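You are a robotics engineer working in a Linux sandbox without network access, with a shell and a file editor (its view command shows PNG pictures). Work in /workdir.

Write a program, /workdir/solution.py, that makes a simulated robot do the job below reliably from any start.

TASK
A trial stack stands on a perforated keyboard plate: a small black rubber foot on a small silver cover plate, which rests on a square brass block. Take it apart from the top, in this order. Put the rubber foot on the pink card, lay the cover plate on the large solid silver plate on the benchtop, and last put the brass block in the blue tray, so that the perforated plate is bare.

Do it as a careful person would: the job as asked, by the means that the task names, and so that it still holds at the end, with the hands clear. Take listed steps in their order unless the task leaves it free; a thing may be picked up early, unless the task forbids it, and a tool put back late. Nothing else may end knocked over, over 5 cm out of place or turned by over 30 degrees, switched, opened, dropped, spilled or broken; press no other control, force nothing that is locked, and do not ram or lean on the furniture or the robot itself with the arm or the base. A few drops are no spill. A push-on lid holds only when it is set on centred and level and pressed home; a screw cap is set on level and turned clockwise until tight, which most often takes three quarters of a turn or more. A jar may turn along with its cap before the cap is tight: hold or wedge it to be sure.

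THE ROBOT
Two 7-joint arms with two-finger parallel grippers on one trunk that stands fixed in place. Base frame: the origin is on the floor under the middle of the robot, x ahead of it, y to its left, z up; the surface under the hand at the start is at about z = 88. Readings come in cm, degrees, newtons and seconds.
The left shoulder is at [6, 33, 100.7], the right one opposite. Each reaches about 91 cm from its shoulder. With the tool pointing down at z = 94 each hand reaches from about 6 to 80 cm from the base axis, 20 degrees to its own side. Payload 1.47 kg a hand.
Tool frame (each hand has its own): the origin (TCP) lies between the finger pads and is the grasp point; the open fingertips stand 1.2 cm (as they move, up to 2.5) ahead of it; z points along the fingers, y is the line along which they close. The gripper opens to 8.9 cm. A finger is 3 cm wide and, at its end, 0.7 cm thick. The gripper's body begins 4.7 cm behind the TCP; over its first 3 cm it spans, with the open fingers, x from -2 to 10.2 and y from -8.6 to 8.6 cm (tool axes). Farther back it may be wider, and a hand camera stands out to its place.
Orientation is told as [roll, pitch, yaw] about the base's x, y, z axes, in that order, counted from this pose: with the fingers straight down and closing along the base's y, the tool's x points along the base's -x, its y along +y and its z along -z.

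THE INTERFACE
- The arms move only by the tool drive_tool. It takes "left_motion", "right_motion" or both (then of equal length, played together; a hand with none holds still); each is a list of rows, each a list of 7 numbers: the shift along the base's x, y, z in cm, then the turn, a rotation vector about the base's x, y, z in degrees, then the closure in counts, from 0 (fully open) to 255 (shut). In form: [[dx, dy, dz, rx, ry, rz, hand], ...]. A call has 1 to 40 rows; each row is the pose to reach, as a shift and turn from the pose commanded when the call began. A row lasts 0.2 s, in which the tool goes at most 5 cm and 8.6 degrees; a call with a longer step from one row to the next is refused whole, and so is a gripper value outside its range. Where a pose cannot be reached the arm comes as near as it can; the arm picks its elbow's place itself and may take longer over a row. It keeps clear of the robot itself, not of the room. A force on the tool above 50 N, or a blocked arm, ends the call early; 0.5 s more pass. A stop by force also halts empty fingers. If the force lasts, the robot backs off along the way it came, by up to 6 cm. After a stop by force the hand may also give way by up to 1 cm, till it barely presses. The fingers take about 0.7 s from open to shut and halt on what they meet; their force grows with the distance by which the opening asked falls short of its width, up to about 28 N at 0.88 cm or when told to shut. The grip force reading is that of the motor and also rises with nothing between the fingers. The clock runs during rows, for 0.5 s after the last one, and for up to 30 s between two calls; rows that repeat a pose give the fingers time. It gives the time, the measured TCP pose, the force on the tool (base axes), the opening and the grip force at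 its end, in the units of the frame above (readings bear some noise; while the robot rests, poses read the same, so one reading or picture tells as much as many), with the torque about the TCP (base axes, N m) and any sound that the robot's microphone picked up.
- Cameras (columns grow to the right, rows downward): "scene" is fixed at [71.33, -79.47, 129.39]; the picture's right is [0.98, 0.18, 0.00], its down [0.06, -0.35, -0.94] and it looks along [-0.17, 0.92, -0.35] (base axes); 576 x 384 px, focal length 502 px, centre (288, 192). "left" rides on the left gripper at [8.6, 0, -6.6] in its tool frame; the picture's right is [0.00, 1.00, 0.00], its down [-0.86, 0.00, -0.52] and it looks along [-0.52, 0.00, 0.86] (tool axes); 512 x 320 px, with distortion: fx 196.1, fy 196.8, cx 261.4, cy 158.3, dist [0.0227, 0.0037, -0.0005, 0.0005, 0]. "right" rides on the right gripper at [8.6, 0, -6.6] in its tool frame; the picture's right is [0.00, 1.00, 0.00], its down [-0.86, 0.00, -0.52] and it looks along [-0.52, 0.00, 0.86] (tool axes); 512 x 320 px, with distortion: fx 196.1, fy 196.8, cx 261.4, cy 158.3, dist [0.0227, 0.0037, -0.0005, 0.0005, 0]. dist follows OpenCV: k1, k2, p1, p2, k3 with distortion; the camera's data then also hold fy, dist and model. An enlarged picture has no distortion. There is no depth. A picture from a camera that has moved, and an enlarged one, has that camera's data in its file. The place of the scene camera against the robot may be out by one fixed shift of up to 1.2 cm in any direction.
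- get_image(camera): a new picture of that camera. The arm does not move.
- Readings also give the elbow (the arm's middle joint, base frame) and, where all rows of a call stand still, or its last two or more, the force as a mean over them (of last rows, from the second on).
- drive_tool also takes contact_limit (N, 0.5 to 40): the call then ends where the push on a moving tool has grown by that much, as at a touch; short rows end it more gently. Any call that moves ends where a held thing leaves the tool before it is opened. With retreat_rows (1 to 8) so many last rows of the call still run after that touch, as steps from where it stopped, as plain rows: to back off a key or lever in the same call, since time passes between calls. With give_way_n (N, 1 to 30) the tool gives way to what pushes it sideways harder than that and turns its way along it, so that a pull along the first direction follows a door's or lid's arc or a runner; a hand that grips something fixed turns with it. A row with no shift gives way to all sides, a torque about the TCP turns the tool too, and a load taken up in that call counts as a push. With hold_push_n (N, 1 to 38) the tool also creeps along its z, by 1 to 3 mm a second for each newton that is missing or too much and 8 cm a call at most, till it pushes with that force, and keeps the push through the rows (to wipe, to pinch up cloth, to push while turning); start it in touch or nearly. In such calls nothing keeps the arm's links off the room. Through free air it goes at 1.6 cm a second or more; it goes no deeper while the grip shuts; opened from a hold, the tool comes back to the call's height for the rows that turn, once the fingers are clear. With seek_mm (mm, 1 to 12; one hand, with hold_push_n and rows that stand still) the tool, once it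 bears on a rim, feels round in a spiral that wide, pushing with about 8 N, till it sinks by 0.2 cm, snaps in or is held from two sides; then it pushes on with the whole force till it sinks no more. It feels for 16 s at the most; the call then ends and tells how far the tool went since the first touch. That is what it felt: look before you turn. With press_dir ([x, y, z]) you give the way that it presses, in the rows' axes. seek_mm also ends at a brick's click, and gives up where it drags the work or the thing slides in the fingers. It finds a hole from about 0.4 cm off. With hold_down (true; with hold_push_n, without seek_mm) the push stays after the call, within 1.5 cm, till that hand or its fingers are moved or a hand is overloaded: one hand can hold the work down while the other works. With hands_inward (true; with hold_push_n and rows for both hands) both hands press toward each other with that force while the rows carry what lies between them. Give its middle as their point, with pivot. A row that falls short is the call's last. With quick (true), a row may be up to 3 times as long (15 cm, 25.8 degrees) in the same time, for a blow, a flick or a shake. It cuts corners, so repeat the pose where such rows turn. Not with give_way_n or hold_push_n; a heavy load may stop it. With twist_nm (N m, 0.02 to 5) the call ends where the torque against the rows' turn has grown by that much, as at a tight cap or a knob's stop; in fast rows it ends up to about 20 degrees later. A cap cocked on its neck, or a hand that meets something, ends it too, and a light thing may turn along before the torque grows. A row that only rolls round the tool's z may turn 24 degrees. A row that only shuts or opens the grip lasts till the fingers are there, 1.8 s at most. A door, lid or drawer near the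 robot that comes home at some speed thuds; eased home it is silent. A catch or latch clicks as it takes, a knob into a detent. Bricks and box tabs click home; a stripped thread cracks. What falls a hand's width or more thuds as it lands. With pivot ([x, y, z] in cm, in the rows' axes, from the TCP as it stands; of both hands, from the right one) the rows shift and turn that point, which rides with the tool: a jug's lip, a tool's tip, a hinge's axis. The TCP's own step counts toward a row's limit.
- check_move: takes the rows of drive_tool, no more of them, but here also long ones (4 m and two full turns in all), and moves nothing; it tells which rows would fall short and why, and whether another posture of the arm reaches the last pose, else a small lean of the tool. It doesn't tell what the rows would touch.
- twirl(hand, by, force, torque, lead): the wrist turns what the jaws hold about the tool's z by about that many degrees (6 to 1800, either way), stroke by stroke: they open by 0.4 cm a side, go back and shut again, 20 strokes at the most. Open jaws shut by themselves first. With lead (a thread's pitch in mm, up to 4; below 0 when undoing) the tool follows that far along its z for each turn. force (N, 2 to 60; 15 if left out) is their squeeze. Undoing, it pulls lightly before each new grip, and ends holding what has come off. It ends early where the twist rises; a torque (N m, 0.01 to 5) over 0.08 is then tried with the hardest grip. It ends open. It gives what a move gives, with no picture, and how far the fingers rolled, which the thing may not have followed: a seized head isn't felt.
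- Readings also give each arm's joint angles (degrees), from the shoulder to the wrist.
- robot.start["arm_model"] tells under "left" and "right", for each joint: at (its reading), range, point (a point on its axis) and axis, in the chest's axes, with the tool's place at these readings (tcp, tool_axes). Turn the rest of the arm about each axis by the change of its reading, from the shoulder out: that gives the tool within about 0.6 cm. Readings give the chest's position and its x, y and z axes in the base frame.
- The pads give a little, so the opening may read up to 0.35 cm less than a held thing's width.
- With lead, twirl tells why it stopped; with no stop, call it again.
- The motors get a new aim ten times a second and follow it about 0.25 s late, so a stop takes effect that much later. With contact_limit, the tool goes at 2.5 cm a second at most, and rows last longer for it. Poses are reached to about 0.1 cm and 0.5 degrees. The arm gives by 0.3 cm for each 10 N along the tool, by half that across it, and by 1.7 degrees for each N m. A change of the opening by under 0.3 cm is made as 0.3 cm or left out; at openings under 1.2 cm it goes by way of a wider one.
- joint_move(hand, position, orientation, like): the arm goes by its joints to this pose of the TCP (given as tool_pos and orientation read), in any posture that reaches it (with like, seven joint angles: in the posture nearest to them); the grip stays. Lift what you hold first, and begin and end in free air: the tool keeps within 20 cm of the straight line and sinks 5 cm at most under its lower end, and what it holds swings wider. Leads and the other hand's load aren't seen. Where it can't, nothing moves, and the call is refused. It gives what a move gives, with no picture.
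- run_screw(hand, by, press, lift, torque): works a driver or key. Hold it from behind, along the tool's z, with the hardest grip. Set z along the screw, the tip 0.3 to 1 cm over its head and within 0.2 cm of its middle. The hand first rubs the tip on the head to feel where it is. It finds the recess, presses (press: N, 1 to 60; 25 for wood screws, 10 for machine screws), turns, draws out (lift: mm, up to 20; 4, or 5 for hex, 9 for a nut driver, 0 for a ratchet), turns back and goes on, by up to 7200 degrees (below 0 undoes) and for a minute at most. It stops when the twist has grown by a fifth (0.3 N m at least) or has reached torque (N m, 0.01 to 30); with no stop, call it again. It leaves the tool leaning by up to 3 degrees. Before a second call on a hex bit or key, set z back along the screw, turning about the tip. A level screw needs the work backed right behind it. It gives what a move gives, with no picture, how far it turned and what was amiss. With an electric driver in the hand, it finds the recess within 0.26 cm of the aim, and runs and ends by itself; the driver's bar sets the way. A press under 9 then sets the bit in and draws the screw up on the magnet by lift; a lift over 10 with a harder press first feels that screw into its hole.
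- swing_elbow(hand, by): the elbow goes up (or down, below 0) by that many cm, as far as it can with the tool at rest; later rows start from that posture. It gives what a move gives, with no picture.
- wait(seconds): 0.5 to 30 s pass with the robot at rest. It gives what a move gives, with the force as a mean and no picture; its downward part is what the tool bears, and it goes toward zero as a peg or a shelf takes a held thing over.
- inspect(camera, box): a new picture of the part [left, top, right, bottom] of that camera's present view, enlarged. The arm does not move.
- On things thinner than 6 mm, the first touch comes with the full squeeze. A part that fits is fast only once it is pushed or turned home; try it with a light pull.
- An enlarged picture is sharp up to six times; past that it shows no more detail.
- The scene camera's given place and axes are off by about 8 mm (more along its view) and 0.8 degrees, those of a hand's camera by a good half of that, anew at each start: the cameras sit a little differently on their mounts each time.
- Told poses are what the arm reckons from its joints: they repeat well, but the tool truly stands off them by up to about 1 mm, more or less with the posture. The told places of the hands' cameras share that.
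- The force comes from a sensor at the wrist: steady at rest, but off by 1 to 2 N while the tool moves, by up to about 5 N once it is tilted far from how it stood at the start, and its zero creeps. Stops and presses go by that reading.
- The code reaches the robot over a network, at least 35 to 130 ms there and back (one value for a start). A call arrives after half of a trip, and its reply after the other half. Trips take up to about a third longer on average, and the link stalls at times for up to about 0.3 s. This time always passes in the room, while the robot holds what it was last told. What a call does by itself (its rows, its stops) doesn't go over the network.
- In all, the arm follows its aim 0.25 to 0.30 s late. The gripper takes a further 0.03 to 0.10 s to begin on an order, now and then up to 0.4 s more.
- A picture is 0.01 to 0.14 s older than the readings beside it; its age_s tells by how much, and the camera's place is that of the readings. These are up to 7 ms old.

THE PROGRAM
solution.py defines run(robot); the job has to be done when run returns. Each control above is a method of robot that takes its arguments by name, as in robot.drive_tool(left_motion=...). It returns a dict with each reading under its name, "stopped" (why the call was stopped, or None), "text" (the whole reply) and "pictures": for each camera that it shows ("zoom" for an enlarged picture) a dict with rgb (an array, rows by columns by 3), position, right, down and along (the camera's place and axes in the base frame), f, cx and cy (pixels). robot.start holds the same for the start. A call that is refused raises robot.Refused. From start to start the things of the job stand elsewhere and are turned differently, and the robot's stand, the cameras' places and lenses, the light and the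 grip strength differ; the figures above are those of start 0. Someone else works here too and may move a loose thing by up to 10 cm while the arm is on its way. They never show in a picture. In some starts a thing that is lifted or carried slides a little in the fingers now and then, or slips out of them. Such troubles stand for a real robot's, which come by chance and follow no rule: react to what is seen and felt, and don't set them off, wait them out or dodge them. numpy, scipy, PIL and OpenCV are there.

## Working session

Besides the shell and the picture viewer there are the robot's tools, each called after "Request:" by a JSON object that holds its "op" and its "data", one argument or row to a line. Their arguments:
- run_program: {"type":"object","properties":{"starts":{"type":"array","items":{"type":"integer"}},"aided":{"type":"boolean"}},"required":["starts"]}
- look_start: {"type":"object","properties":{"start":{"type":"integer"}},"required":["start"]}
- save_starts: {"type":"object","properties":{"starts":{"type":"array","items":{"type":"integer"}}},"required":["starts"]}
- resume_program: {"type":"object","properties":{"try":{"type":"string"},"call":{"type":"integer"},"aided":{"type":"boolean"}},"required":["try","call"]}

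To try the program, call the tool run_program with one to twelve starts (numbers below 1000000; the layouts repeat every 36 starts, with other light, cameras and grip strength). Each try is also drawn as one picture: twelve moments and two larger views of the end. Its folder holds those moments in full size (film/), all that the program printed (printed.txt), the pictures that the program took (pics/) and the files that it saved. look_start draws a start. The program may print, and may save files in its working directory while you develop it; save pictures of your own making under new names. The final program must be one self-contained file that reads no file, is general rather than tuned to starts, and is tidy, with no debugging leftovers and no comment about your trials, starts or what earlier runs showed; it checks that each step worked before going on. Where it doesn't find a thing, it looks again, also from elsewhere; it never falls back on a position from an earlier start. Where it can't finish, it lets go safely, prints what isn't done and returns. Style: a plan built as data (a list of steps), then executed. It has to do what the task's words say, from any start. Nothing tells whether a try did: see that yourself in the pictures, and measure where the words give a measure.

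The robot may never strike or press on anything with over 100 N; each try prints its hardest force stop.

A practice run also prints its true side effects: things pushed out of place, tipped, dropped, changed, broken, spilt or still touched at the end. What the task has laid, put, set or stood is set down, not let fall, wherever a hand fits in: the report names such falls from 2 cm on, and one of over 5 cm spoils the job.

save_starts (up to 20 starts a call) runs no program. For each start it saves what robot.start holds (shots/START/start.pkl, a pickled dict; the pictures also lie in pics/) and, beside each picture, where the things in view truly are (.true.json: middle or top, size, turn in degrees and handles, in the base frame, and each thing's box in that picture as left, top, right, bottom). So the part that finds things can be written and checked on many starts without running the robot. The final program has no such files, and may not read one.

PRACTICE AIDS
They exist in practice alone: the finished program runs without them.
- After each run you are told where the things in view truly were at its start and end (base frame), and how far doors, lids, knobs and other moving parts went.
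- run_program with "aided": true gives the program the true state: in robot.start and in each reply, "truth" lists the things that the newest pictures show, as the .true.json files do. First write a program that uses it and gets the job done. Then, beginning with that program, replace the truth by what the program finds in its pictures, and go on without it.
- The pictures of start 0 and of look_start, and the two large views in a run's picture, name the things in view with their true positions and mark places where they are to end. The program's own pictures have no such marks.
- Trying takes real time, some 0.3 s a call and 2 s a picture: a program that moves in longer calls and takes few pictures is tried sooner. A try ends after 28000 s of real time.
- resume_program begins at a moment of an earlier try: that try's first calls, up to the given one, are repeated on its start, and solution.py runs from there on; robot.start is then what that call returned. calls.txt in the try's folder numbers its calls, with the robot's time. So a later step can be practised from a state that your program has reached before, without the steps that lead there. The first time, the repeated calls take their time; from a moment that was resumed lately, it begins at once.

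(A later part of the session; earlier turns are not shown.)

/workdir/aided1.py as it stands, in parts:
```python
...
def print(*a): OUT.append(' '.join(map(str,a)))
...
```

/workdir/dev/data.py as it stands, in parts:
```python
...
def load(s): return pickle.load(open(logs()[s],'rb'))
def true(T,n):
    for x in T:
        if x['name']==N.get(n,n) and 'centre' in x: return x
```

```bash
cd /workdir && cat parts/3_seeing.py
```

```text
# ---------------------------------------------------------------- seeing

def log_colours(rgb):
    """Per pixel: the log ratios of red and of blue to green, and the log brightness."""
    red, green, blue = np.moveaxis(np.log(cv2.GaussianBlur(np.float32(rgb), (0, 0), 0.7) + 6), -1, 0)
    return np.dstack([red - green, blue - green, (red + green + blue) / 3])


def camera_pose(picture, mount):
    """The told pose of a hand camera, corrected by the shift and turn of its mount."""
    axes = np.column_stack([picture["right"], picture["down"], picture["along"]])
    return Pose(picture["position"] + axes @ mount[:3], axes @ turn(mount[3:6]))


def pixel_rays(picture, pixels):
    lens = np.array([[picture["f"], 0, picture["cx"]], [0, picture["fy"], picture["cy"]], [0, 0, 1]])
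    flat = cv2.undistortPoints(np.float64(pixels).reshape(-1, 1, 2), lens, np.float64(picture["dist"]))
    return np.column_stack([flat.reshape(-1, 2), np.ones(len(flat))])


def calibrate(shots, bench):
    """Match the wood's grain between the (hand, picture) shots.

    Gives each hand camera's mount error, the wood's colour in each, and the height of the bench.
    """
    wood = {hand: np.median([np.median(log_colours(p["rgb"])[:200], axis=(0, 1)) for h, p in shots if h == hand], axis=0)
            for hand in HANDS}
    sift = cv2.SIFT_create(1500, contrastThreshold=0.01, enable_precise_upscale=True)
    features = []
    for hand, picture in shots:
        woody = np.linalg.norm(cv2.blur(log_colours(picture["rgb"]) - wood[hand], (7, 7))[..., :2], axis=-1) < 0.08
        keys, codes = sift.detectAndCompute(cv2.cvtColor(picture["rgb"], cv2.COLOR_RGB2GRAY), np.uint8(woody))
        if len(keys) > 1:
            features.append(((hand, picture), pixel_rays(picture, [k.pt for k in keys]), codes))

    def mounts(x):
        return dict(zip(HANDS, (x[:6], x[6:12])))

    def on_bench(shot, rays, x):
        camera = camera_pose(shot[1], mounts(x)[shot[0]])
        rays = rays @ camera.axes.T
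        return (camera.place + rays * (x[12] - camera.place[2]) / rays[:, 2:])[:, :2]

    def mismatch(x):
        return np.concatenate([(on_bench(one, a, x) - on_bench(two, b, x)).ravel() for one, a, two, b in pairs])

    guess, pairs = np.r_[np.zeros(12), bench], []
    for (one, rays1, codes1), (two, rays2, codes2) in itertools.combinations(features, 2):
        matches = [m for m, rival in cv2.BFMatcher().knnMatch(codes1, codes2, k=2) if m.distance < 0.8 * rival.distance]
        a, b = rays1[[m.queryIdx for m in matches]], rays2[[m.trainIdx for m in matches]]
        near = np.linalg.norm(on_bench(one, a, guess) - on_bench(two, b, guess), axis=1) < 4
        pairs.append((one, a[near], two, b[near]))
    if sum(len(pair[1]) for pair in pairs) < 80:
        raise Trouble("the hand cameras show too little of the bench to be calibrated")
    for scale in (0.5, 0.06):
        guess = least_squares(mismatch, guess, loss="cauchy", f_scale=scale).x
    return mounts(guess), wood, guess[12]


class View:
    """A calibrated picture. The solids in hidden (sets of corner points) block part of it."""

    def __init__(self, picture, mount, wood, hidden):
        self.picture = picture
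        self.camera = camera_pose(picture, mount)
        self.colours = np.float32(log_colours(picture["rgb"]) - wood)
        self.clear = np.zeros(self.colours.shape[:2], np.float32)
        self.clear[3:-32, 3:-3] = 1
        for corners in hidden:
            cv2.fillConvexPoly(self.clear, cv2.convexHull(np.int32(self.pixels(corners))), 0)
        self.clear = cv2.erode(self.clear, np.ones((7, 7)))

    def pixels(self, points):
        lens, local = self.picture, self.camera.to_own(points)
        flat = np.clip(local[..., :2] / np.maximum(local[..., 2:], 0.5), -3, 3)
        square = (flat ** 2).sum(-1, keepdims=True)
        flat = flat * (1 + lens["dist"][0] * square + lens["dist"][1] * square ** 2)
        return np.float32(flat * [lens["f"], lens["fy"]] + [lens["cx"], lens["cy"]])

    def sample(self, points):
        """The colours at a two-dimensional array of points, and which of them can be seen."""
        pixels = self.pixels(points)
        return (cv2.remap(self.colours, pixels, None, cv2.INTER_CUBIC, borderMode=cv2.BORDER_REPLICATE),
                cv2.remap(self.clear, pixels, None, cv2.INTER_NEAREST))

    def sharpness(self, points):
        """A weight that favours near and square-on views."""
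        ray = self.camera.place - points
        return ray[..., 2] / np.linalg.norm(ray, axis=-1) ** 3


def likeness(shape, colours):
    """How much each colour is the shape's own, from 0 to 1."""
    if shape.colour is BLACK:
        off = np.maximum((colours[..., 2] + 1.3) / 0.75, np.linalg.norm(colours[..., :2] - SILVER[:2], axis=-1) / 0.3)
    else:
        off = np.linalg.norm(colours[..., :2] - shape.colour[:2], axis=-1) / shape.colour[2]
    return np.float32(np.clip(2 - 1.5 * off, 0, 1))


CONTRAST = np.float32([2, 2, 1])


def evidence(views, shape, grid, pitch):
    """Maps over a level grid: the shape's colour (-1 to 1), edge direction (doubled angle), edge strength."""
    maps, weights = np.zeros(grid.shape[:2] + (4,), np.float32), np.full(grid.shape[:2], 1e-9, np.float32)
    for view in views:
        colours, seen = view.sample(grid)
        gx, gy = (cv2.Sobel(colours, -1, *d, scale=1 / (8 * pitch)) * CONTRAST for d in ((1, 0), (0, 1)))
        xx, yy, xy = (cv2.GaussianBlur(m.sum(-1), (0, 0), 1) for m in (gx * gx, gy * gy, gx * gy))
        energy = xx + yy + 0.03
        weight = np.float32(seen * view.sharpness(grid))
        layers = [2 * likeness(shape, colours) - 1, (xx - yy) / energy, 2 * xy / energy, (xx + yy) / energy]
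        maps += np.dstack(layers) * weight[..., None]
        weights += weight
    return cv2.GaussianBlur(maps / weights[..., None], (0, 0), 1)[::2, ::2]


def template(shape, yaw, pitch):
    """Weights that, laid over the evidence maps, score the shape at that yaw from 0 to about 1."""
    half = int((shape.radius + 1.5) / pitch)
    line = np.arange(-half, half + 1) * pitch
    depth = shape.depth(np.dstack(np.meshgrid(line, line)) @ turn(yaw * UP)[:2, :2])
    gy, gx = np.gradient(depth)
    doubled = 2 * np.arctan2(gy, gx)
    rim, inside, around = (m / m.sum() for m in (np.exp(-(depth / pitch) ** 2), depth > 0.2, np.abs(depth + 0.9) < 0.5))
    plain = (depth > 0.5) / (depth > 0.5).sum()
    if shape is COVER:
        layers = [0.15 * inside, rim * np.cos(doubled), rim * np.sin(doubled), -0.3 * plain]
    else:
        layers = [0.3 * (inside - around), 0.4 * rim * np.cos(doubled), 0.4 * rim * np.sin(doubled), 0 * plain]
    return np.float32(np.dstack(layers))


def candidates(views, shape, bench, centre, reach, tops=None):
    """The three likeliest level poses of a shape within reach of a centre, as (score, pose), best first."""
    tops = tops or shape.tops
    pitch = 0.2 if shape in (FOOT, COVER) else 0.35
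    half = int((reach + shape.radius + 2) / pitch)
    line = np.arange(-2 * half, 2 * half + 1) * pitch / 2
    x, y = np.meshgrid(centre[0] + line, centre[1] + line)
    size = (fft.next_fast_len(2 * half + 1, True),) * 2
    spectra = np.array([fft.rfft2(evidence(views, shape, np.dstack([x, y, 0 * x + bench + top]), pitch / 2), size, (0, 1))
                        for top in tops])
    x, y = x[::2, ::2], y[::2, ::2]
    best, yaws = np.full((len(tops), *x.shape), -1.0), np.zeros((len(tops), *x.shape))
    for yaw in np.arange(0, max(shape.symmetry, 1), np.degrees(2 * pitch / shape.radius)):
        weights = template(shape, yaw, pitch)
        scores = fft.irfft2((spectra * fft.rfft2(weights, size, (0, 1)).conj()).sum(-1), size)
        scores = np.roll(scores, len(weights) // 2, (1, 2))[:, :len(x), :len(x)]
        yaws[scores > best] = yaw
        best = np.maximum(best, scores)
    best[:, np.hypot(x - centre[0], y - centre[1]) > reach] = -1
    found = []
    for _ in range(3):
        level, row, column = index = np.unravel_index(best.argmax(), best.shape)
        place = np.array([x[row, column], y[row, column], bench + tops[level]])
        found.append((best[index], Pose(place, turn(yaws[index] * UP))))
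        best[:, np.hypot(x - place[0], y - place[1]) < 1.5] = -1
    return found


def silhouette(view, shape, pose, span):
    """Look across the predicted silhouette for the true one.

    Gives, for the outline points in sight: the points (own axes), the camera's place, the
    normal of the plane through the camera and the edge found, and whether that edge is distinct.
    """
    own, normals = shape.points.copy(), shape.normals @ pose.axes.T
    facing = ((view.camera.place - pose.to_world(own)) * normals).sum(1) > 0
    if shape.colour is not SILVER:
        own[facing, 2] = -shape.thickness
    points, tangents = pose.to_world(own), np.cross(pose.axes[:, 2], normals)
    steps = np.arange(-span - 0.12, span + 0.13, 0.03)
    lines = points[:, None] + steps[:, None] * normals[:, None]
    samples = [view.sample(lines + along * tangents[:, None]) for along in (-0.1, 0, 0.1)]
    colours, seen = np.mean([s[0] for s in samples], axis=0), samples[1][1].min(1) > 0
    slope = gaussian_filter1d(colours, 1.0, axis=1, order=1) / 0.03
    if shape.colour is BLACK:
        strength = slope[..., 2]
    elif shape.colour is SILVER:
        strength = np.linalg.norm(slope * CONTRAST, axis=-1)
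    else:
        strength = -2 * slope[..., :2] @ shape.colour[:2] / np.linalg.norm(shape.colour[:2])
    pick = (np.sqrt(np.maximum(strength, 0)) * np.exp(-0.5 * (steps / (1.5 * span)) ** 2))[:, 4:-4].argmax(1) + 4
    planes = np.cross(points + steps[pick, None] * normals - view.camera.place, tangents)
    planes /= np.linalg.norm(planes, axis=1, keepdims=True)
    distinct = strength[np.arange(len(pick)), pick] > (0.5 if shape.colour in (BLACK, BRASS) else 0.2)
    return own[seen], np.tile(view.camera.place, (seen.sum(), 1)), planes[seen], distinct[seen]


def refine(views, shape, start, tops):
    """Fit a pose to the silhouettes. Gives the pose and the share of the outline that it explains.

    The unknowns are a shift, a turn, and a margin by which blur and shade swell the silhouette.
    """
    fixed, tilt = 1e6, 0.5 if shape is COVER else 1e6
    stiffness = np.array([0.01, 0.01, 0.01 if len(tops) > 1 else fixed, tilt, tilt, 0.01 if shape.symmetry else fixed, 1])
    x, pose = np.zeros(7), start
    for span in (0.7, 0.7, 0.45, 0.3, 0.3):
        edges = [silhouette(view, shape, pose, span) for view in views]
        own, eyes, planes, distinct = map(np.concatenate, zip(*edges))
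        for _ in range(4):
            points = pose.to_world(own)
            misses = ((points - eyes) * planes).sum(1) + x[6]
            slopes = np.column_stack([planes, np.cross(points - pose.place, planes), np.ones(len(own))])
            weighted = slopes.T * (distinct / (1 + (4 * misses / span) ** 2))
            x -= np.linalg.solve(weighted @ slopes + np.diag(stiffness), weighted @ misses + stiffness * x)
            pose = Pose(start.place + x[:3], turn(np.degrees(x[3:6])) @ start.axes)
    hits = distinct & (np.abs(misses) < 0.12)
    return pose, hits.sum() / max(len(hits), 0.4 * len(shape.points))


def find(views, shape, bench, centre, reach, tops=None):
    """The best pose of a shape within reach of a centre, or None where nothing fits well enough."""
    best, least = None, shape.certainty
    for score, start in candidates(views, shape, bench, centre, reach, tops):
        pose, explained = refine(views, shape, start, tops or shape.tops)
        if score + explained > least and -0.7 < pose.place[2] - bench - shape.thickness < 3:
            best, least = pose, score + explained
    return best
```

```bash
cd /workdir && cat parts/4_arm.py parts/5_grasp.py
```

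```text
# ---------------------------------------------------------------- the arms

FULL_OPENING = 8.88
CAMERA_IN_TOOL = np.array([8.6, 0.0, -6.6])
CAMERA_SLANT = 31
FINGERS_DOWN = np.diag([1.0, -1.0, -1.0])
TOLD_ZERO = np.diag([-1.0, 1.0, -1.0])


def tool_axes(heading, lean, roll=0.0):
    """Fingers down with the camera toward heading; they lean toward the camera's side and roll across it."""
    return Rotation.from_euler("ZYX", [heading, -lean, roll], degrees=True).as_matrix() @ FINGERS_DOWN


def tool_angles(axes):
    return Rotation.from_matrix(axes @ FINGERS_DOWN).as_euler("ZYX", degrees=True) * [1, -1, 1]


def between(start, end, count):
    """Evenly spaced tool poses after start and up to end. The wrist never turns by way of the back."""
    places = np.linspace(start.place, end.place, count + 1)[1:]
    angles = np.linspace(tool_angles(start.axes), tool_angles(end.axes), count + 1)[1:]
    return [Pose(place, tool_axes(*angle)) for place, angle in zip(places, angles)]


def fingertip_lead(gap):
    """How far the fingertips stand ahead of the TCP: they swing on a linkage."""
    return np.sqrt(5.5 ** 2 - (gap / 2 - 0.89) ** 2) - 2.95


def finger_corners(gap, side):
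    """The corners of one finger with its linkage, in tool axes."""
    tip = fingertip_lead(gap) + 0.1
    return np.array([[x, side * (gap / 2 + out), z] for x in (-1.7, 1.7)
                     for out, z in ((-0.1, tip), (1.0, tip), (1.8, -2.0), (2.6, -4.7), (-0.4, -4.7))])


class Arm:
    def __init__(self, robot, hand):
        self.robot, self.hand, self.reading = robot, hand, robot.start
        self.side = 1 if hand == "left" else -1
        self.model = robot.start["arm_model"][hand]
        self.chest = np.array(robot.start["chest position"], float)
        self.shoulder = self.chest + [6, 33 * self.side, 0]
        self.opening = FULL_OPENING

    @property
    def pose(self):
        told = Rotation.from_euler("xyz", self.reading[self.hand + "_orientation"], degrees=True)
        return Pose(np.array(self.reading[self.hand + "_tool_pos"], float), told.as_matrix() @ TOLD_ZERO)

    @property
    def gap(self):
        return self.reading[self.hand + "_finger_gap"]

    def bearing(self, place):
        away = place - self.shoulder
        return np.degrees(np.arctan2(away[..., 1], away[..., 0]))

    def reaches(self, pose):
        """Whether the wrist stays within the arm's span, off the trunk and inside its roll range."""
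        along = pose.axes[:, 2]
        wrist = pose.place - 24.7 * along - self.shoulder
        ahead = wrist @ along
        span = np.hypot(ahead, np.linalg.norm(wrist - ahead[..., None] * along, axis=-1) - 7.6)
        twist = np.degrees(np.arctan2(pose.axes[1, 0], pose.axes[0, 0])) - self.bearing(pose.place)
        return (span < 63.6) & (wrist[..., 0] > 11) & (np.abs(twist) < 140)

    def forward(self, joints):
        """The tool's pose at these joint angles."""
        shift, axes = np.zeros(3), np.eye(3)
        for at, point, axis, angle in zip(self.model["at"], self.model["point"], self.model["axis"], joints):
            swing = turn(np.array(axis) / np.linalg.norm(axis) * (angle - at))
            shift, axes = axes @ (point - swing @ point) + shift, axes @ swing
        return Pose(axes @ self.model["tcp"] + shift + self.chest, axes @ np.array(self.model["tool_axes"]).T)

    def unfold(self):
        """Change to the posture with the elbow up and the camera on the far side of the hand."""
        goal = Pose(np.array([36.0, 46 * self.side, 116]), tool_axes(15 * self.side, 10))

        def mismatch(joints):
            pose = self.forward(joints)
            off = Rotation.from_matrix(pose.axes @ goal.axes.T).as_rotvec()
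            return np.r_[pose.place - goal.place, 30 * off, 0.01 * joints[2]]

        self.reading = self.robot.joint_move(
            hand=self.hand, position=goal.place.tolist(),
            orientation=Rotation.from_matrix(goal.axes @ TOLD_ZERO).as_euler("xyz", degrees=True).tolist(),
            like=least_squares(mismatch, [0, 10, 0, 100, 0, 60, 0]).x.tolist())
        if np.linalg.norm(self.pose.place - goal.place) > 3:
            raise Trouble(f"the {self.hand} arm did not reach its working posture")

    def drive(self, rows, **options):
        closure = round(255 * (1 - self.opening / FULL_OPENING))
        rows = [[*map(float, row), closure] for row in rows]
        self.reading = self.robot.drive_tool(**{self.hand + "_motion": rows + rows[-1:]}, **options)
        return not self.reading["stopped"]

    def move(self, goal, pace=4.5, **options):
        """Go to a pose at pace cm a row. False where the move was stopped on the way."""
        swing = np.linalg.norm(tool_angles(goal.axes) - tool_angles(self.pose.axes))
        path = between(self.pose, goal, 1 + int(max(np.linalg.norm(goal.place - self.pose.place) / pace, swing / 5.5)))
        for first in range(0, len(path), 30):
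            start = self.pose
            rows = [np.r_[p.place - start.place, Rotation.from_matrix(p.axes @ start.axes.T).as_rotvec(degrees=True)]
                    for p in path[first:first + 30]]
            if not self.drive(rows, **options):
                return False
        return True

    def lower(self, goal):
        """Go gently to a pose, or only until the hand or its load touches something."""
        return self.move(goal, pace=0.22, contact_limit=2)

    def rise(self, height):
        return self.move(self.pose.raised(height), pace=1.0)

    def set_opening(self, opening):
        self.opening = opening
        self.drive([np.zeros(6)])

    def park(self):
        self.opening = FULL_OPENING
        self.move(Pose(np.array([34.0, 50 * self.side, 114]), tool_axes(25 * self.side, 10)))

    def picture(self):
        return self.robot.get_image(camera=self.hand)["pictures"][self.hand]

    def viewpoint(self, target, distance, heading, lean, aside=0.0, above=0.0):
        """The tool pose that shows a target so many degrees above the middle of the picture."""
        axes = tool_axes(heading, lean)
        ray = tool_axes(heading, lean - CAMERA_SLANT + above)[:, 2]
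        return Pose(target - distance * ray + aside * axes[:, 1] - axes @ CAMERA_IN_TOOL, axes)

    def stereo_poses(self, target, distance):
        """Two poses side by side that show a target from as nearly above as the arm can."""
        for lean in (33, 40, 26, 47, 19, 54, 12, 61, 5):
            poses = [self.viewpoint(target, distance, 0.6 * self.bearing(target), lean, aside * distance, above=8)
                     for aside in (-0.27, 0.27)]
            if all(self.reaches(pose) for pose in poses):
                return sorted(poses, key=lambda pose: np.linalg.norm(pose.place - self.pose.place))
        return []


# ---------------------------------------------------------------- choosing grasps

HOVER = 4.0
FLOOR = 0.3


@dataclass
class Grasp:
    arm: Arm
    grip: Grip
    opening: float
    hold: Pose          # of the closed tool, in the thing's own axes

    def tool_at(self, thing):
        return Pose(thing.to_world(self.hold.place), thing.axes @ self.hold.axes)


def surface_heights(points, poses, bench):
    """The height of the known things, or of the bench, under each point."""
    heights = np.full(points.shape[:-1], bench)
    for shape, pose in poses.items():
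        own = pose.to_own(points * [1, 1, 0] + pose.place[2] * UP) * [1, 1, 0]
        depth, top = shape.depth(own), pose.to_world(own)[..., 2]
        if shape.wall:
            top = np.where(depth > shape.wall + 0.2, bench + FLOOR, top)
        heights = np.maximum(heights, np.where(depth > -0.2, top, bench))
    return heights


def resting_height(step, goal):
    """Of the thing's top face once it lies on or in its goal."""
    return goal.place[2] - (step.goal.thickness - FLOOR if step.goal.wall else 0) + step.thing.thickness


def carrying_height(shape, thing, bench):
    """Of the thing's top face: clear of its support and of a tray's rim, yet low."""
    return max(thing.place[2] + 1.8, bench + 3.3 + shape.thickness)


def is_placed(step, thing, goal):
    inside = step.goal.depth(goal.to_own(thing.to_world(step.thing.points))).min() > step.goal.wall - 0.35
    level = thing.axes[2, 2] > np.cos(np.radians(6))
    return inside and level and abs(thing.place[2] - resting_height(step, goal)) < 0.8


def holding_pose(grip, spot, heading, lean, roll, headroom):
    """The closed tool in the thing's axes, with the patch where the pads bear centred on spot."""
    axes, slant = tool_axes(heading, lean, roll), np.radians(max(lean, 0.1))
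    sunk = max(min(grip.depth, headroom) - grip.level, 0.25)
    patch = min(sunk / np.tan(slant), 3 / np.cos(slant) - sunk * np.tan(slant)) - sunk * np.tan(slant)
    corner = np.r_[spot, 0] - max(patch / 2, 0.3) * tool_axes(heading, 0)[:, 0]
    hold = Pose(corner - axes @ [-1.5, 0, fingertip_lead(grip.width)], axes)
    return hold.raised(-grip.depth - abs(axes[2, 1]) * grip.width / 2)


def finger_room(grasp, thing, thickness, others, bench):
    """How much higher than planned the fingers must stay, and how unevenly the two are supported."""
    grip = grasp.grip
    tip, half = fingertip_lead(grip.width), grasp.opening / 2
    section = [(grip.width / 2 + 0.1, tip), (half, tip), (half + 0.7, tip), (half + 1.1, tip - 1.5)]
    fingers = np.array([[(x, side * y, z) for x in np.linspace(-1.5, 1.5, 7) for y, z in section] for side in (-1, 1)])
    points = grasp.tool_at(thing).to_world(fingers)
    heights = surface_heights(points, others, bench)
    supports = np.maximum(heights, thing.place[2] - thickness - 0.5).mean(1)
    return max(0.0, (heights - points[..., 2]).max()), abs(supports[0] - supports[1])


def release_options(step, thing, goal):
    """Level poses of the thing wholly on or in its goal, as (axes, places, costs) for each turn."""
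    line = np.arange(-9, 9.1, 0.75) if step.goal is PLATE else np.zeros(1)
    offsets = np.array([(x, y, 0) for x in line for y in line])
    places = goal.to_world(offsets) * [1, 1, 0] + resting_height(step, goal) * UP
    yaw = np.degrees(np.arctan2(thing.axes[1, 0], thing.axes[0, 0]))
    options = []
    for swing in range(-120, 121, 10):
        axes = turn((yaw + swing) * UP)
        margins = step.goal.depth(goal.to_own(places[:, None] + step.thing.points @ axes.T)).min(1)
        costs = 0.02 * abs(swing) + 0.5 * np.linalg.norm(offsets, axis=1) + 4 * np.maximum(0, 1.8 - margins)
        options.append((axes, places[margins > 0.5], costs[margins > 0.5]))
    return options


def choose_release(grasp, carried, options):
    """The cost and the thing's pose of the best release that the arm can carry it to, or None."""
    arm, choices = grasp.arm, []
    for axes, places, costs in options:
        tools = grasp.tool_at(Pose(places, axes))
        usable = arm.reaches(tools) & arm.reaches(tools.raised(HOVER))
        if usable.any():
            best = np.where(usable, costs, np.inf).argmin()
            choices.append((costs[best], Pose(places[best], axes)))
    for cost, release in sorted(choices, key=lambda choice: choice[0]):
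        over = release.raised(carried.place[2] - release.place[2])
        if all(arm.reaches(pose) for pose in between(grasp.tool_at(carried), grasp.tool_at(over), 4)):
            return cost, release
    return None


def choose_grasp(step, arms, busy, poses, bench, failed):
    """The cheapest grasp that clears the things around and can be carried to the goal, or None."""
    shape, thing = step.thing, poses[step.thing]
    others = {other: pose for other, pose in poses.items() if other is not shape}
    carried = thing.raised(carrying_height(shape, thing, bench) - thing.place[2])
    options, rated = release_options(step, thing, poses[step.goal]), []
    for grip in step.grips:
        for spot, heading, lean, roll in itertools.product(grip.spots, grip.headings, range(0, 43, 3), range(-9, 10, 3)):
            hold = holding_pose(grip, spot, heading, lean, roll, thing.place[2] - bench)
            effort = grip.penalty + 0.2 * lean + 0.3 * max(0, lean - 18) + abs(roll) * (0.3 + 0.15 * grip.width)
            effort += 3 * np.linalg.norm(np.subtract(spot, grip.spots[0]))
            for arm, opening in itertools.product(arms, grip.openings):
                crossing = max(0, -arm.side * poses[step.goal].place[1] - 5) + max(0, -arm.side * thing.place[1] - 5)
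                cost = effort + 4 * (opening != grip.openings[0]) + 0.15 * crossing + 0.5 * (arm is not busy)
                rated.append((cost, Grasp(arm, grip, opening, hold)))
    best, least = None, np.inf
    for cost, grasp in sorted(rated, key=lambda item: item[0]):
        if cost >= least:
            break
        tool = grasp.tool_at(thing)
        if not (grasp.arm.reaches(tool) and grasp.arm.reaches(tool.raised(HOVER))):
            continue
        lift, uneven = finger_room(grasp, thing, shape.thickness, others, bench)
        cost += 15 * lift + 8 * uneven + 0.01 * abs(tool_angles(tool.axes)[0] - grasp.arm.bearing(tool.place))
        cost += 8 * sum(abs(axis @ tool.axes[:, 1]) > 0.9 for axis in failed)
        release = choose_release(grasp, carried, options) if cost < least else None
        if release and cost + release[0] < least:
            best, least = grasp, cost + release[0]
    return best
```

```bash
cd /workdir && cat parts/6_job.py dev/hooks.py
```

```text
# ---------------------------------------------------------------- doing the job

class Job:
    def __init__(self, robot):
        self.arms = [Arm(robot, hand) for hand in HANDS]
        self.busy = None
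        self.bench = 88.0
        self.mounts, self.wood = {}, {}
        self.poses = {}         # things as last measured
        self.last_seen = {}     # where to look first

    def use(self, arm):
        """Only one arm is over the bench at a time."""
        if self.busy not in (None, arm):
            self.busy.park()
        self.busy = arm

    def view(self, arm, load=()):
        hidden = [arm.pose.to_world(finger_corners(arm.gap, side)) for side in (-1, 1)]
        return View(arm.picture(), self.mounts[arm.hand], self.wood[arm.hand], hidden + list(load))

    def prepare(self):
        """Calibrate the hand cameras, and get a first idea of the bench from the same pictures."""
        shots = []
        for arm in self.arms:
            arm.unfold()
        for arm in self.arms:
            self.use(arm)
            spot = np.array([52, 20 * arm.side, self.bench])
            poses = [arm.viewpoint(spot, 26, *angles) for angles in ((70, 10), (0, -5), (-70, 10), (0, 50))]
            for pose in poses + [arm.viewpoint(np.array([64, 8 * arm.side, self.bench]), 42, 0, CAMERA_SLANT)]:
                if not arm.move(pose):
                    raise Trouble(f"the {arm.hand} arm was stopped on its way over the bench")
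                shots.append((arm.hand, arm.picture(), [arm.pose.to_world(finger_corners(arm.gap, s)) for s in (-1, 1)]))
        self.mounts, self.wood, self.bench = calibrate([shot[:2] for shot in shots], self.bench)
        views = [View(picture, self.mounts[hand], self.wood[hand], hidden) for hand, picture, hidden in shots]
        for shape, using in ((CARD, views), (TRAY, views), (PLATE, views), (COVER, views[4::5])):
            self.measure(shape, using, WORK_MIDDLE, WORK_REACH)
        if COVER in self.poses:
            self.last_seen[FOOT] = self.last_seen[BLOCK] = self.poses[COVER].place

    def measure(self, shape, views, centre, reach):
        pose = find(views, shape, self.bench, centre, reach)
        if pose is None:
            self.poses.pop(shape, None)
            return False
        self.poses[shape], self.last_seen[shape] = pose, pose.place
        return True

    def look(self, target, distance):
        """Two views of a place, by the arm in use if it can get there."""
        for arm in sorted(self.arms, key=lambda arm: -arm.side * target[1] - 40 * (arm is self.busy)):
            poses = arm.stereo_poses(target, distance)
            if poses:
                self.use(arm)
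                arm.opening = FULL_OPENING
                return [self.view(arm) for pose in poses if arm.move(pose)]
        return []

    def places_to_try(self, shape):
        """Where it was last seen, then whatever resembles it from higher up, near by and all over."""
        areas = [([np.r_[spot, self.bench] for spot in SURVEY_SPOTS], WORK_MIDDLE, WORK_REACH)]
        if shape in self.last_seen:
            last = self.last_seen[shape]
            yield last
            areas.insert(0, ([last], last, 25))
        for spots, centre, reach in areas:
            views = [view for spot in spots for view in self.look(spot, 34)]
            for _, pose in candidates(views, shape, self.bench, centre, reach):
                yield pose.place

    def locate(self, shape):
        """Measure a thing from close by, and with it the things that it touches or nearly does."""
        for place in self.places_to_try(shape):
            for _ in range(2):
                views = self.look(place, 19 + 0.5 * shape.radius)
                if not views or not self.measure(shape, views, place, 14):
                    break
                found = self.poses[shape].place
                if np.linalg.norm(found[:2] - place[:2]) < 5:
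                    for other, pose in list(self.poses.items()):
                        if other is not shape and other.depth(pose.to_own(found)) > -3.9:
                            self.measure(other, views, pose.place, 12)
                    return
                place = found
        if shape not in self.poses:
            raise Trouble(f"the {shape.name} was not found")

    def is_done(self, step):
        self.poses.pop(step.thing, None)
        self.locate(step.thing)
        if step.goal not in self.poses:
            self.locate(step.goal)
        return is_placed(step, self.poses[step.thing], self.poses[step.goal])

    def pick(self, shape, grasp):
        """Come down over a thing and close on it. Gives its pose, or None with the hand open and clear."""
        arm, grip, thing = grasp.arm, grasp.grip, self.poses[shape]
        self.use(arm)
        arm.opening = grasp.opening
        if not arm.move(grasp.tool_at(thing).raised(HOVER), pace=3):
            return None
        now = find([self.view(arm)], shape, self.bench, thing.place, 12, tops=(thing.place[2] - self.bench,))
        if now is not None:
            shift = (now.place - thing.place) * [1, 1, 0]
            if np.linalg.norm(shift) > 0.8:
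                self.last_seen[shape] = now.place
                return None
            thing = Pose(thing.place + shift, thing.axes)

        others = {other: pose for other, pose in self.poses.items() if other is not shape}
        lift = finger_room(grasp, thing, shape.thickness, others, self.bench)[0]
        tool = grasp.tool_at(thing)
        swing = (fingertip_lead(grip.width) - fingertip_lead(grasp.opening)) * tool.axes[:, 2]
        probe = Pose(tool.place + swing, tool.axes)
        arm.move(probe.raised(HOVER - 1))
        arm.lower(probe.raised(max(0, lift - 0.35)))
        short = arm.pose.place[2] - probe.place[2]
        if short < grip.depth - 0.1:
            arm.move(Pose(arm.pose.place - swing, tool.axes), pace=0.3)
            arm.set_opening(0)
            if grip.gaps[0] < arm.gap < grip.gaps[1]:
                grasp.hold = Pose(thing.to_own(arm.pose.place), thing.axes.T @ arm.pose.axes)
                return thing
            arm.set_opening(grasp.opening)
        arm.rise(HOVER)
        return None

    def goal_moved(self, step, grasp, carried):
        """Look at the goal past the carried thing, swinging the wrist round where it doesn't show."""
        arm, before, views = grasp.arm, self.poses[step.goal], []
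        outline = np.array([(*point, z) for point in step.thing.outline for z in (0.2, -step.thing.thickness - 0.2)])
        for swing in (0, 50, -50):
            thing = Pose(carried.place, turn(swing * UP) @ carried.axes)
            if swing and not (arm.reaches(grasp.tool_at(thing)) and arm.move(grasp.tool_at(thing))):
                continue
            views.append(self.view(arm, [thing.to_world(outline * [1.1, 1.1, 1])]))
            if self.measure(step.goal, views, before.place, 13):
                after = self.poses[step.goal]
                drift = step.goal.depth(before.to_own(after.to_world(step.goal.points)))
                return swing != 0 or np.abs(drift).max() > 0.8
        return False

    def deliver(self, step, grasp, thing):
        """Carry the held thing low to its goal and set it down by touch; leave the hand open and clear."""
        arm, grip = grasp.arm, grasp.grip

        def carry(pose, pace):
            return arm.move(grasp.tool_at(pose), pace) and grip.gaps[0] < arm.gap

        height = carrying_height(step.thing, thing, self.bench)
        carried = thing.raised(height - thing.place[2])
        going = carry(carried, 0.7)
        for _ in range(3):
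            choice = going and choose_release(grasp, carried, release_options(step, carried, self.poses[step.goal]))
            if not choice:
                break
            carried = choice[1].raised(height - choice[1].place[2])
            going = carry(carried, 2.0) and self.goal_moved(step, grasp, carried)
        del self.poses[step.thing]
        self.last_seen[step.thing] = arm.pose.to_world(grasp.hold.to_own(np.zeros(3))) * [1, 1, 0] + (self.bench + 1) * UP
        if arm.gap > grip.gaps[0]:
            arm.lower(arm.pose.raised(self.bench + step.thing.thickness - 0.6 - height))
            arm.set_opening(min(arm.gap + 1.3, FULL_OPENING))
        arm.rise(HOVER)

    def do(self, step):
        failed = []
        for _ in range(ATTEMPTS):
            if self.is_done(step):
                return
            grasp = choose_grasp(step, self.arms, self.busy, self.poses, self.bench, failed)
            if grasp is None:
                raise Trouble(f"no arm can take the {step.thing.name} to the {step.goal.name}")
            closing = grasp.tool_at(self.poses[step.thing]).axes[:, 1]
            thing = self.pick(step.thing, grasp)
            if thing is None:
                failed.append(closing)
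            else:
                failed = []
                self.deliver(step, grasp, thing)
        if not self.is_done(step):
            raise Trouble(f"the {step.thing.name} did not get to the {step.goal.name}")

    def clear_away(self):
        """Set down whatever is still held, and take the hand away from the bench."""
        arm = self.busy
        if arm is None:
            return
        if arm.opening == 0 and arm.gap > 0.5:
            arm.lower(arm.pose.raised(self.bench + 1.5 - arm.pose.place[2]))
            arm.set_opening(min(arm.gap + 1.3, FULL_OPENING))
        arm.rise(max(0, self.bench + 12 - arm.pose.place[2]))
        arm.park()


WORK_MIDDLE, WORK_REACH = np.array([58.0, -5.0]), 48
SURVEY_SPOTS = [(72, 12), (42, 12), (42, -24), (72, -18)]


def run(robot):
    job, left = Job(robot), list(PLAN)
    try:
        job.prepare()
        for step in PLAN:
            job.do(step)
            left.remove(step)
        for step in PLAN[:-1]:
            left = [step]
            job.do(step)
        print("Done: the stack is taken apart and each piece is in its place.")
    except (Trouble, robot.Refused) as reason:
        print(f"Stopped: {reason}.")
        for step in left:
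            print(f"Not done: {step.thing.name} to the {step.goal.name}.")
    try:
        job.clear_away()
    except robot.Refused as reason:
        print(f"The hand could not be taken clear: {reason}")


# ======== development only
import pickle as _pk, time as _tm
_OUT, _LOG = [], []
DEV = {}
def _say(*a): _OUT.append(' '.join(map(str, a)))
def _ps(p): return f"{p.place.round(2)} yaw {np.degrees(np.arctan2(p.axes[1,0],p.axes[0,0])):.1f} tilt {np.degrees(np.arccos(min(1,abs(p.axes[2,2])))):.1f}" if p is not None else None
_drive = Arm.drive
def _d(s, rows, **k):
    r = _drive(s, rows, **k); h = s.hand; x = s.reading
    _say('   ', h[0], x['t'], len(rows), x[h+'_tool_pos'], tool_angles(s.pose.axes).round(1), 'F', x[h+'_force'], 'gap', s.gap, x[h+'_gripper_force'], 'T' if k else '', (x['stopped'] or '')[:90])
    return r
Arm.drive = _d
_move = Arm.move
def _m(s, goal, *a, **k):
    r = _move(s, goal, *a, **k)
    if r and np.linalg.norm(goal.place - s.pose.place) > .45: _say('   !!! SHORT', goal.place.round(2), s.reading['text'][-300:].replace('\n', '|'))
    return r
Arm.move = _m
_refine, _cand, _find = refine, candidates, find
def find(views, shape, bench, centre, reach, tops=None):
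    global refine, candidates
    q = []; sc = []
    def refine(*a):
        r = _refine(*a); q.append(round(float(r[1]), 2)); return r
    def candidates(*a):
        r = _cand(*a); sc.extend(round(float(x[0]), 2) for x in r); return r
    r = _find(views, shape, bench, centre, reach, tops)
    refine, candidates = _refine, _cand
    _say('  FIND', shape.name, len(views), _ps(r), sc, q)
    _LOG.append(dict(shape=shape.name, views=[(v.picture, v.args) for v in views], bench=bench, centre=centre, reach=reach, tops=tops, pose=r and (r.place, r.axes)))
    return r
_vi = View.__init__
def _v(s, picture, *a): _vi(s, picture, *a); s.args = a
View.__init__ = _v
_cg = choose_grasp
def choose_grasp(step, *a):
    t = _tm.time(); g = _cg(step, *a)
    _say(' GRASP', step.thing.name, g and (g.arm.hand, g.grip.width, g.opening, g.hold.place.round(2), tool_angles(g.tool_at(a[2][step.thing]).axes).round(1)), round(_tm.time() - t, 1))
    return g
_ip = is_placed
def is_placed(step, *a):
    r = _ip(step, *a); _say(' PLACED?', step.thing.name, r); return r
_run = run
def run(robot):
    np.set_printoptions(suppress=True)
    try:
        if 'setup' in DEV: DEV['setup'](robot)
        _run(robot)
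    finally:
        open('log.txt', 'w').write('\n'.join(_OUT) + '\n'); _pk.dump(_LOG, open('log.pkl', 'wb'))
        print('grasps', sum(l.startswith(' GRASP') for l in _OUT), 'short', sum('SHORT' in l for l in _OUT), 'lost', sum('left the' in l for l in _OUT), 'none', sum('FIND' in l and 'None' in l for l in _OUT))
```

View /workdir/start0/pics/000_scene.png

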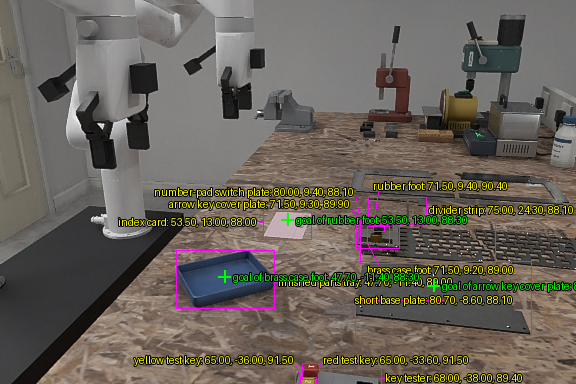

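```bash
cd /workdir && ls . runs shots dev | head -150; cat shots/0/pics/*scene*.true.json | head -c 3000
```

```text
.:
__pycache__
aided1.py
build.sh
clean.py
dev
kin.py
lib0.py
mont.py
parts
pics
reach.py
rect.py
runs
shots
solution.py
start0
tab.py
v

dev:
cal.pkl
cal.py
cal2.pkl
cal3.pkl
col.py
crop.py
data.py
hooks.py
t1.py
tp.py
tr.py
tv.py
view.py
x_flip.py
x_foot.py
x_roll.py

runs:
003_start0
004_start2
005_start2
006_start0
006_start1
006_start3
006_start4
006_start5
006_start6
007_start10
007_start11
007_start12
007_start13
007_start14
007_start15
007_start2
007_start7
007_start8
007_start9
008_start0
008_start2
008_start5
008_start7
009_start1
009_start12
009_start13
009_start3
009_start4
009_start6
009_start8
009_start9
010_start12
010_start13
010_start2
010_start5
010_start7
010_start8
011_start10
011_start11
011_start3
012_start0
012_start6
013_start0
013_start2
013_start5
014_start0
015_start0
015_start6

shots:
0
1
10
11
12
13
14
15
16
17
18
19
2
20
21
22
23
24
25
26
27
28
29
3
30
31
32
33
34
35
4
5
6
7
8
9
{"time_s": 0.0, "things": [{"name": "rubber foot", "centre": [71.5, 9.4, 90.4], "size": [2.0, 2.0, 0.8], "yaw": -90.0, "tilt": 16, "foot_top_z": [89.7, 91.0], "box": [373, 225, 384, 231]}, {"name": "index card", "centre": [53.5, 13.0, 88.0], "size": [12.7, 7.6, 0.0], "yaw": -90.0, "tilt": 0, "foot_top_z": [88.0, 88.0], "box": [263, 211, 311, 239]}, {"name": "arrow key cover plate", "centre": [71.5, 9.3, 89.9], "size": [13.5, 7.4, 0.3], "yaw": -90.0, "tilt": 0, "foot_top_z": [89.7, 90.0], "box": [356, 215, 399, 248]}, {"name": "short base plate", "centre": [80.7, -8.6, 88.1], "size": [16.7, 23.4, 0.3], "yaw": -91.0, "tilt": 0, "foot_top_z": [88.0, 88.3], "box": [355, 261, 531, 335]}, {"name": "brass case foot", "centre": [71.5, 9.2, 89.0], "size": [4.0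, 4.0, 1.4], "yaw": -90.0, "tilt": 0, "foot_top_z": [88.3, 89.7], "box": [367, 226, 389, 243]}, {"name": "finished parts tray", "top": [47.7, -11.4, 88.3], "size": [12.0, 10.0], "yaw": -143.0}, {"name": "finished parts tray", "centre": [47.7, -11.4, 89.0], "size": [13.0, 11.0, 2.0], "yaw": -143.0, "tilt": 0, "foot_top_z": [88.0, 90.0], "box": [176, 250, 274, 308]}, {"name": "red test key", "centre": [65.0, -33.6, 91.5], "handles": [[65.0, -33.6, 92.1]], "moves": "slides", "axis": [0.0, 0.0, -1.0], "now": -0.0, "shut_open": [0.0, 0.4], "box": [302, 363, 319, 379]}, {"name": "yellow test key", "centre": [65.0, -36.0, 91.5], "handles": [[65.0, -36.0, 92.1]], "moves": "slides", "axis": [0.0, 0.0, -1.0], "now": -0.0, "shut_open": [0.0, 0.4], "box": [300, 377, 316, 384]}, {"name": "divider strip", "centre": [75.0, 24.3, 88.1], "size": [13.6, 12.9, 0.3], "yaw": -91.0, "tilt": 0, "foot_top_z": [88.0, 88.3], "box": [368, 197, 426, 224]}, {"name": "key tester", "centre": [68.0, -38.0, 89.4], "size": [13.0, 9.6, 2.8], "yaw": -90.0, "tilt": 0, "foot_top_z": [88.0, 90.8], "box": [295, 369, 381, 384]}, {"name": "number-pad switch plate", "centre": [80.0, 9.4, 88.1], "size": [13.7, 23.1, 0.3], "yaw": -89.0, "tilt": 0, "foot_top_z": [88.0, 88.3], "box": [360, 223, 495, 263]}]}
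```

```bash
cd /workdir && cat > dev/lay.py <<'E'
import json,glob,numpy as np,cv2
W=[]
for s in range(36):
    th={}
    for f in glob.glob(f'shots/{s}/pics/*.true.json'):
        for t in json.load(open(f))['things']:
            if 'centre' in t and 'size' in t: th[t['name']]=t
    im=np.full((300,240,3),255,np.uint8)
    def P(x,y): return (int((x-30)*3.4),int((42-y)*3.4))
    for n,t in th.items():
        c=np.array(t['centre'][:2]);a=np.radians(t['yaw']);R=np.array([[np.cos(a),-np.sin(a)],[np.sin(a),np.cos(a)]])
        pts=[c+R@(np.array(t['size'][:2])/2*k) for k in((1,1),(1,-1),(-1,-1),(-1,1))]
        col={'index card':(200,0,255),'finished parts tray':(255,0,0),'rubber foot':(0,0,0),'short base plate':(0,150,0)}.get(n,(150,150,150))
        cv2.polylines(im,[np.int32([P(*p) for p in pts])],True,col,1)
    if 'index card' in th and 'rubber foot' in th:
        cv2.line(im,P(*th['index card']['centre'][:2]),P(*th['rubber foot']['centre'][:2]),(0,0,255),1)
    cv2.putText(im,str(s),(3,15),0,.5,(0,0,0))
    W.append(im)
    print(s,sorted(set(th)-{'index card','finished parts tray','rubber foot','short base plate','arrow key cover plate','brass case foot'}), round(float(np.linalg.norm(np.subtract(th['index card']['centre'],th['rubber foot']['centre']))),1))
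cv2.imwrite('v/lay.png',np.vstack([np.hstack(W[i*9:i*9+9]) for i in range(4)]))
E
python3 dev/lay.py
```

```text
0 ['divider strip', 'key tester', 'number-pad switch plate'] 18.5
1 [] 18.5
2 [] 18.5
3 ['divider strip', 'key tester', 'number-pad switch plate', 'red-stem key switch'] 18.5
4 [] 18.5
5 [] 18.5
6 ['aluminium offcut'] 18.5
7 [] 18.5
8 [] 18.5
9 ['divider strip', 'five-light frame plate', 'key tester', 'number-pad switch plate'] 18.5
10 ['divider strip', 'five-light frame plate', 'key tester', 'number-pad switch plate'] 18.5
11 ['key tester'] 18.5
12 ['key tester', 'number-pad switch plate', 'red-stem key switch'] 18.5
13 ['divider strip', 'key tester', 'number-pad switch plate'] 18.5
14 ['divider strip', 'key tester', 'number-pad switch plate'] 18.5
15 ['divider strip', 'key tester', 'number-pad switch plate'] 18.5
16 ['aluminium offcut', 'five-light frame plate', 'steel case foot'] 18.5
17 ['divider strip', 'number-pad switch plate'] 18.5
18 ['aluminium offcut', 'black dowel block', 'steel case foot'] 18.5
19 ['divider strip', 'key tester', 'number-pad switch plate'] 18.5
20 ['key tester'] 18.5
21 ['key tester', 'number-pad switch plate'] 18.5
22 [] 18.5
23 ['divider strip', 'five-light frame plate', 'number-pad switch plate'] 18.5
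24 ['key tester'] 18.5
25 ['key tester'] 18.5
26 ['key tester', 'number-pad switch plate'] 18.5
27 ['divider strip', 'number-pad switch plate'] 18.5
28 ['divider strip', 'five-light frame plate', 'key tester', 'number-pad switch plate'] 18.5
29 ['divider strip', 'key tester'] 18.5
30 ['divider strip', 'key tester', 'number-pad switch plate'] 18.5
31 ['aluminium offcut', 'key tester'] 18.5
32 ['divider strip', 'five-light frame plate', 'key tester', 'number-pad switch plate'] 18.5
33 ['aluminium offcut'] 18.5
34 ['key tester', 'red-stem key switch'] 18.5
35 ['key tester', 'red-stem key switch'] 18.5
```

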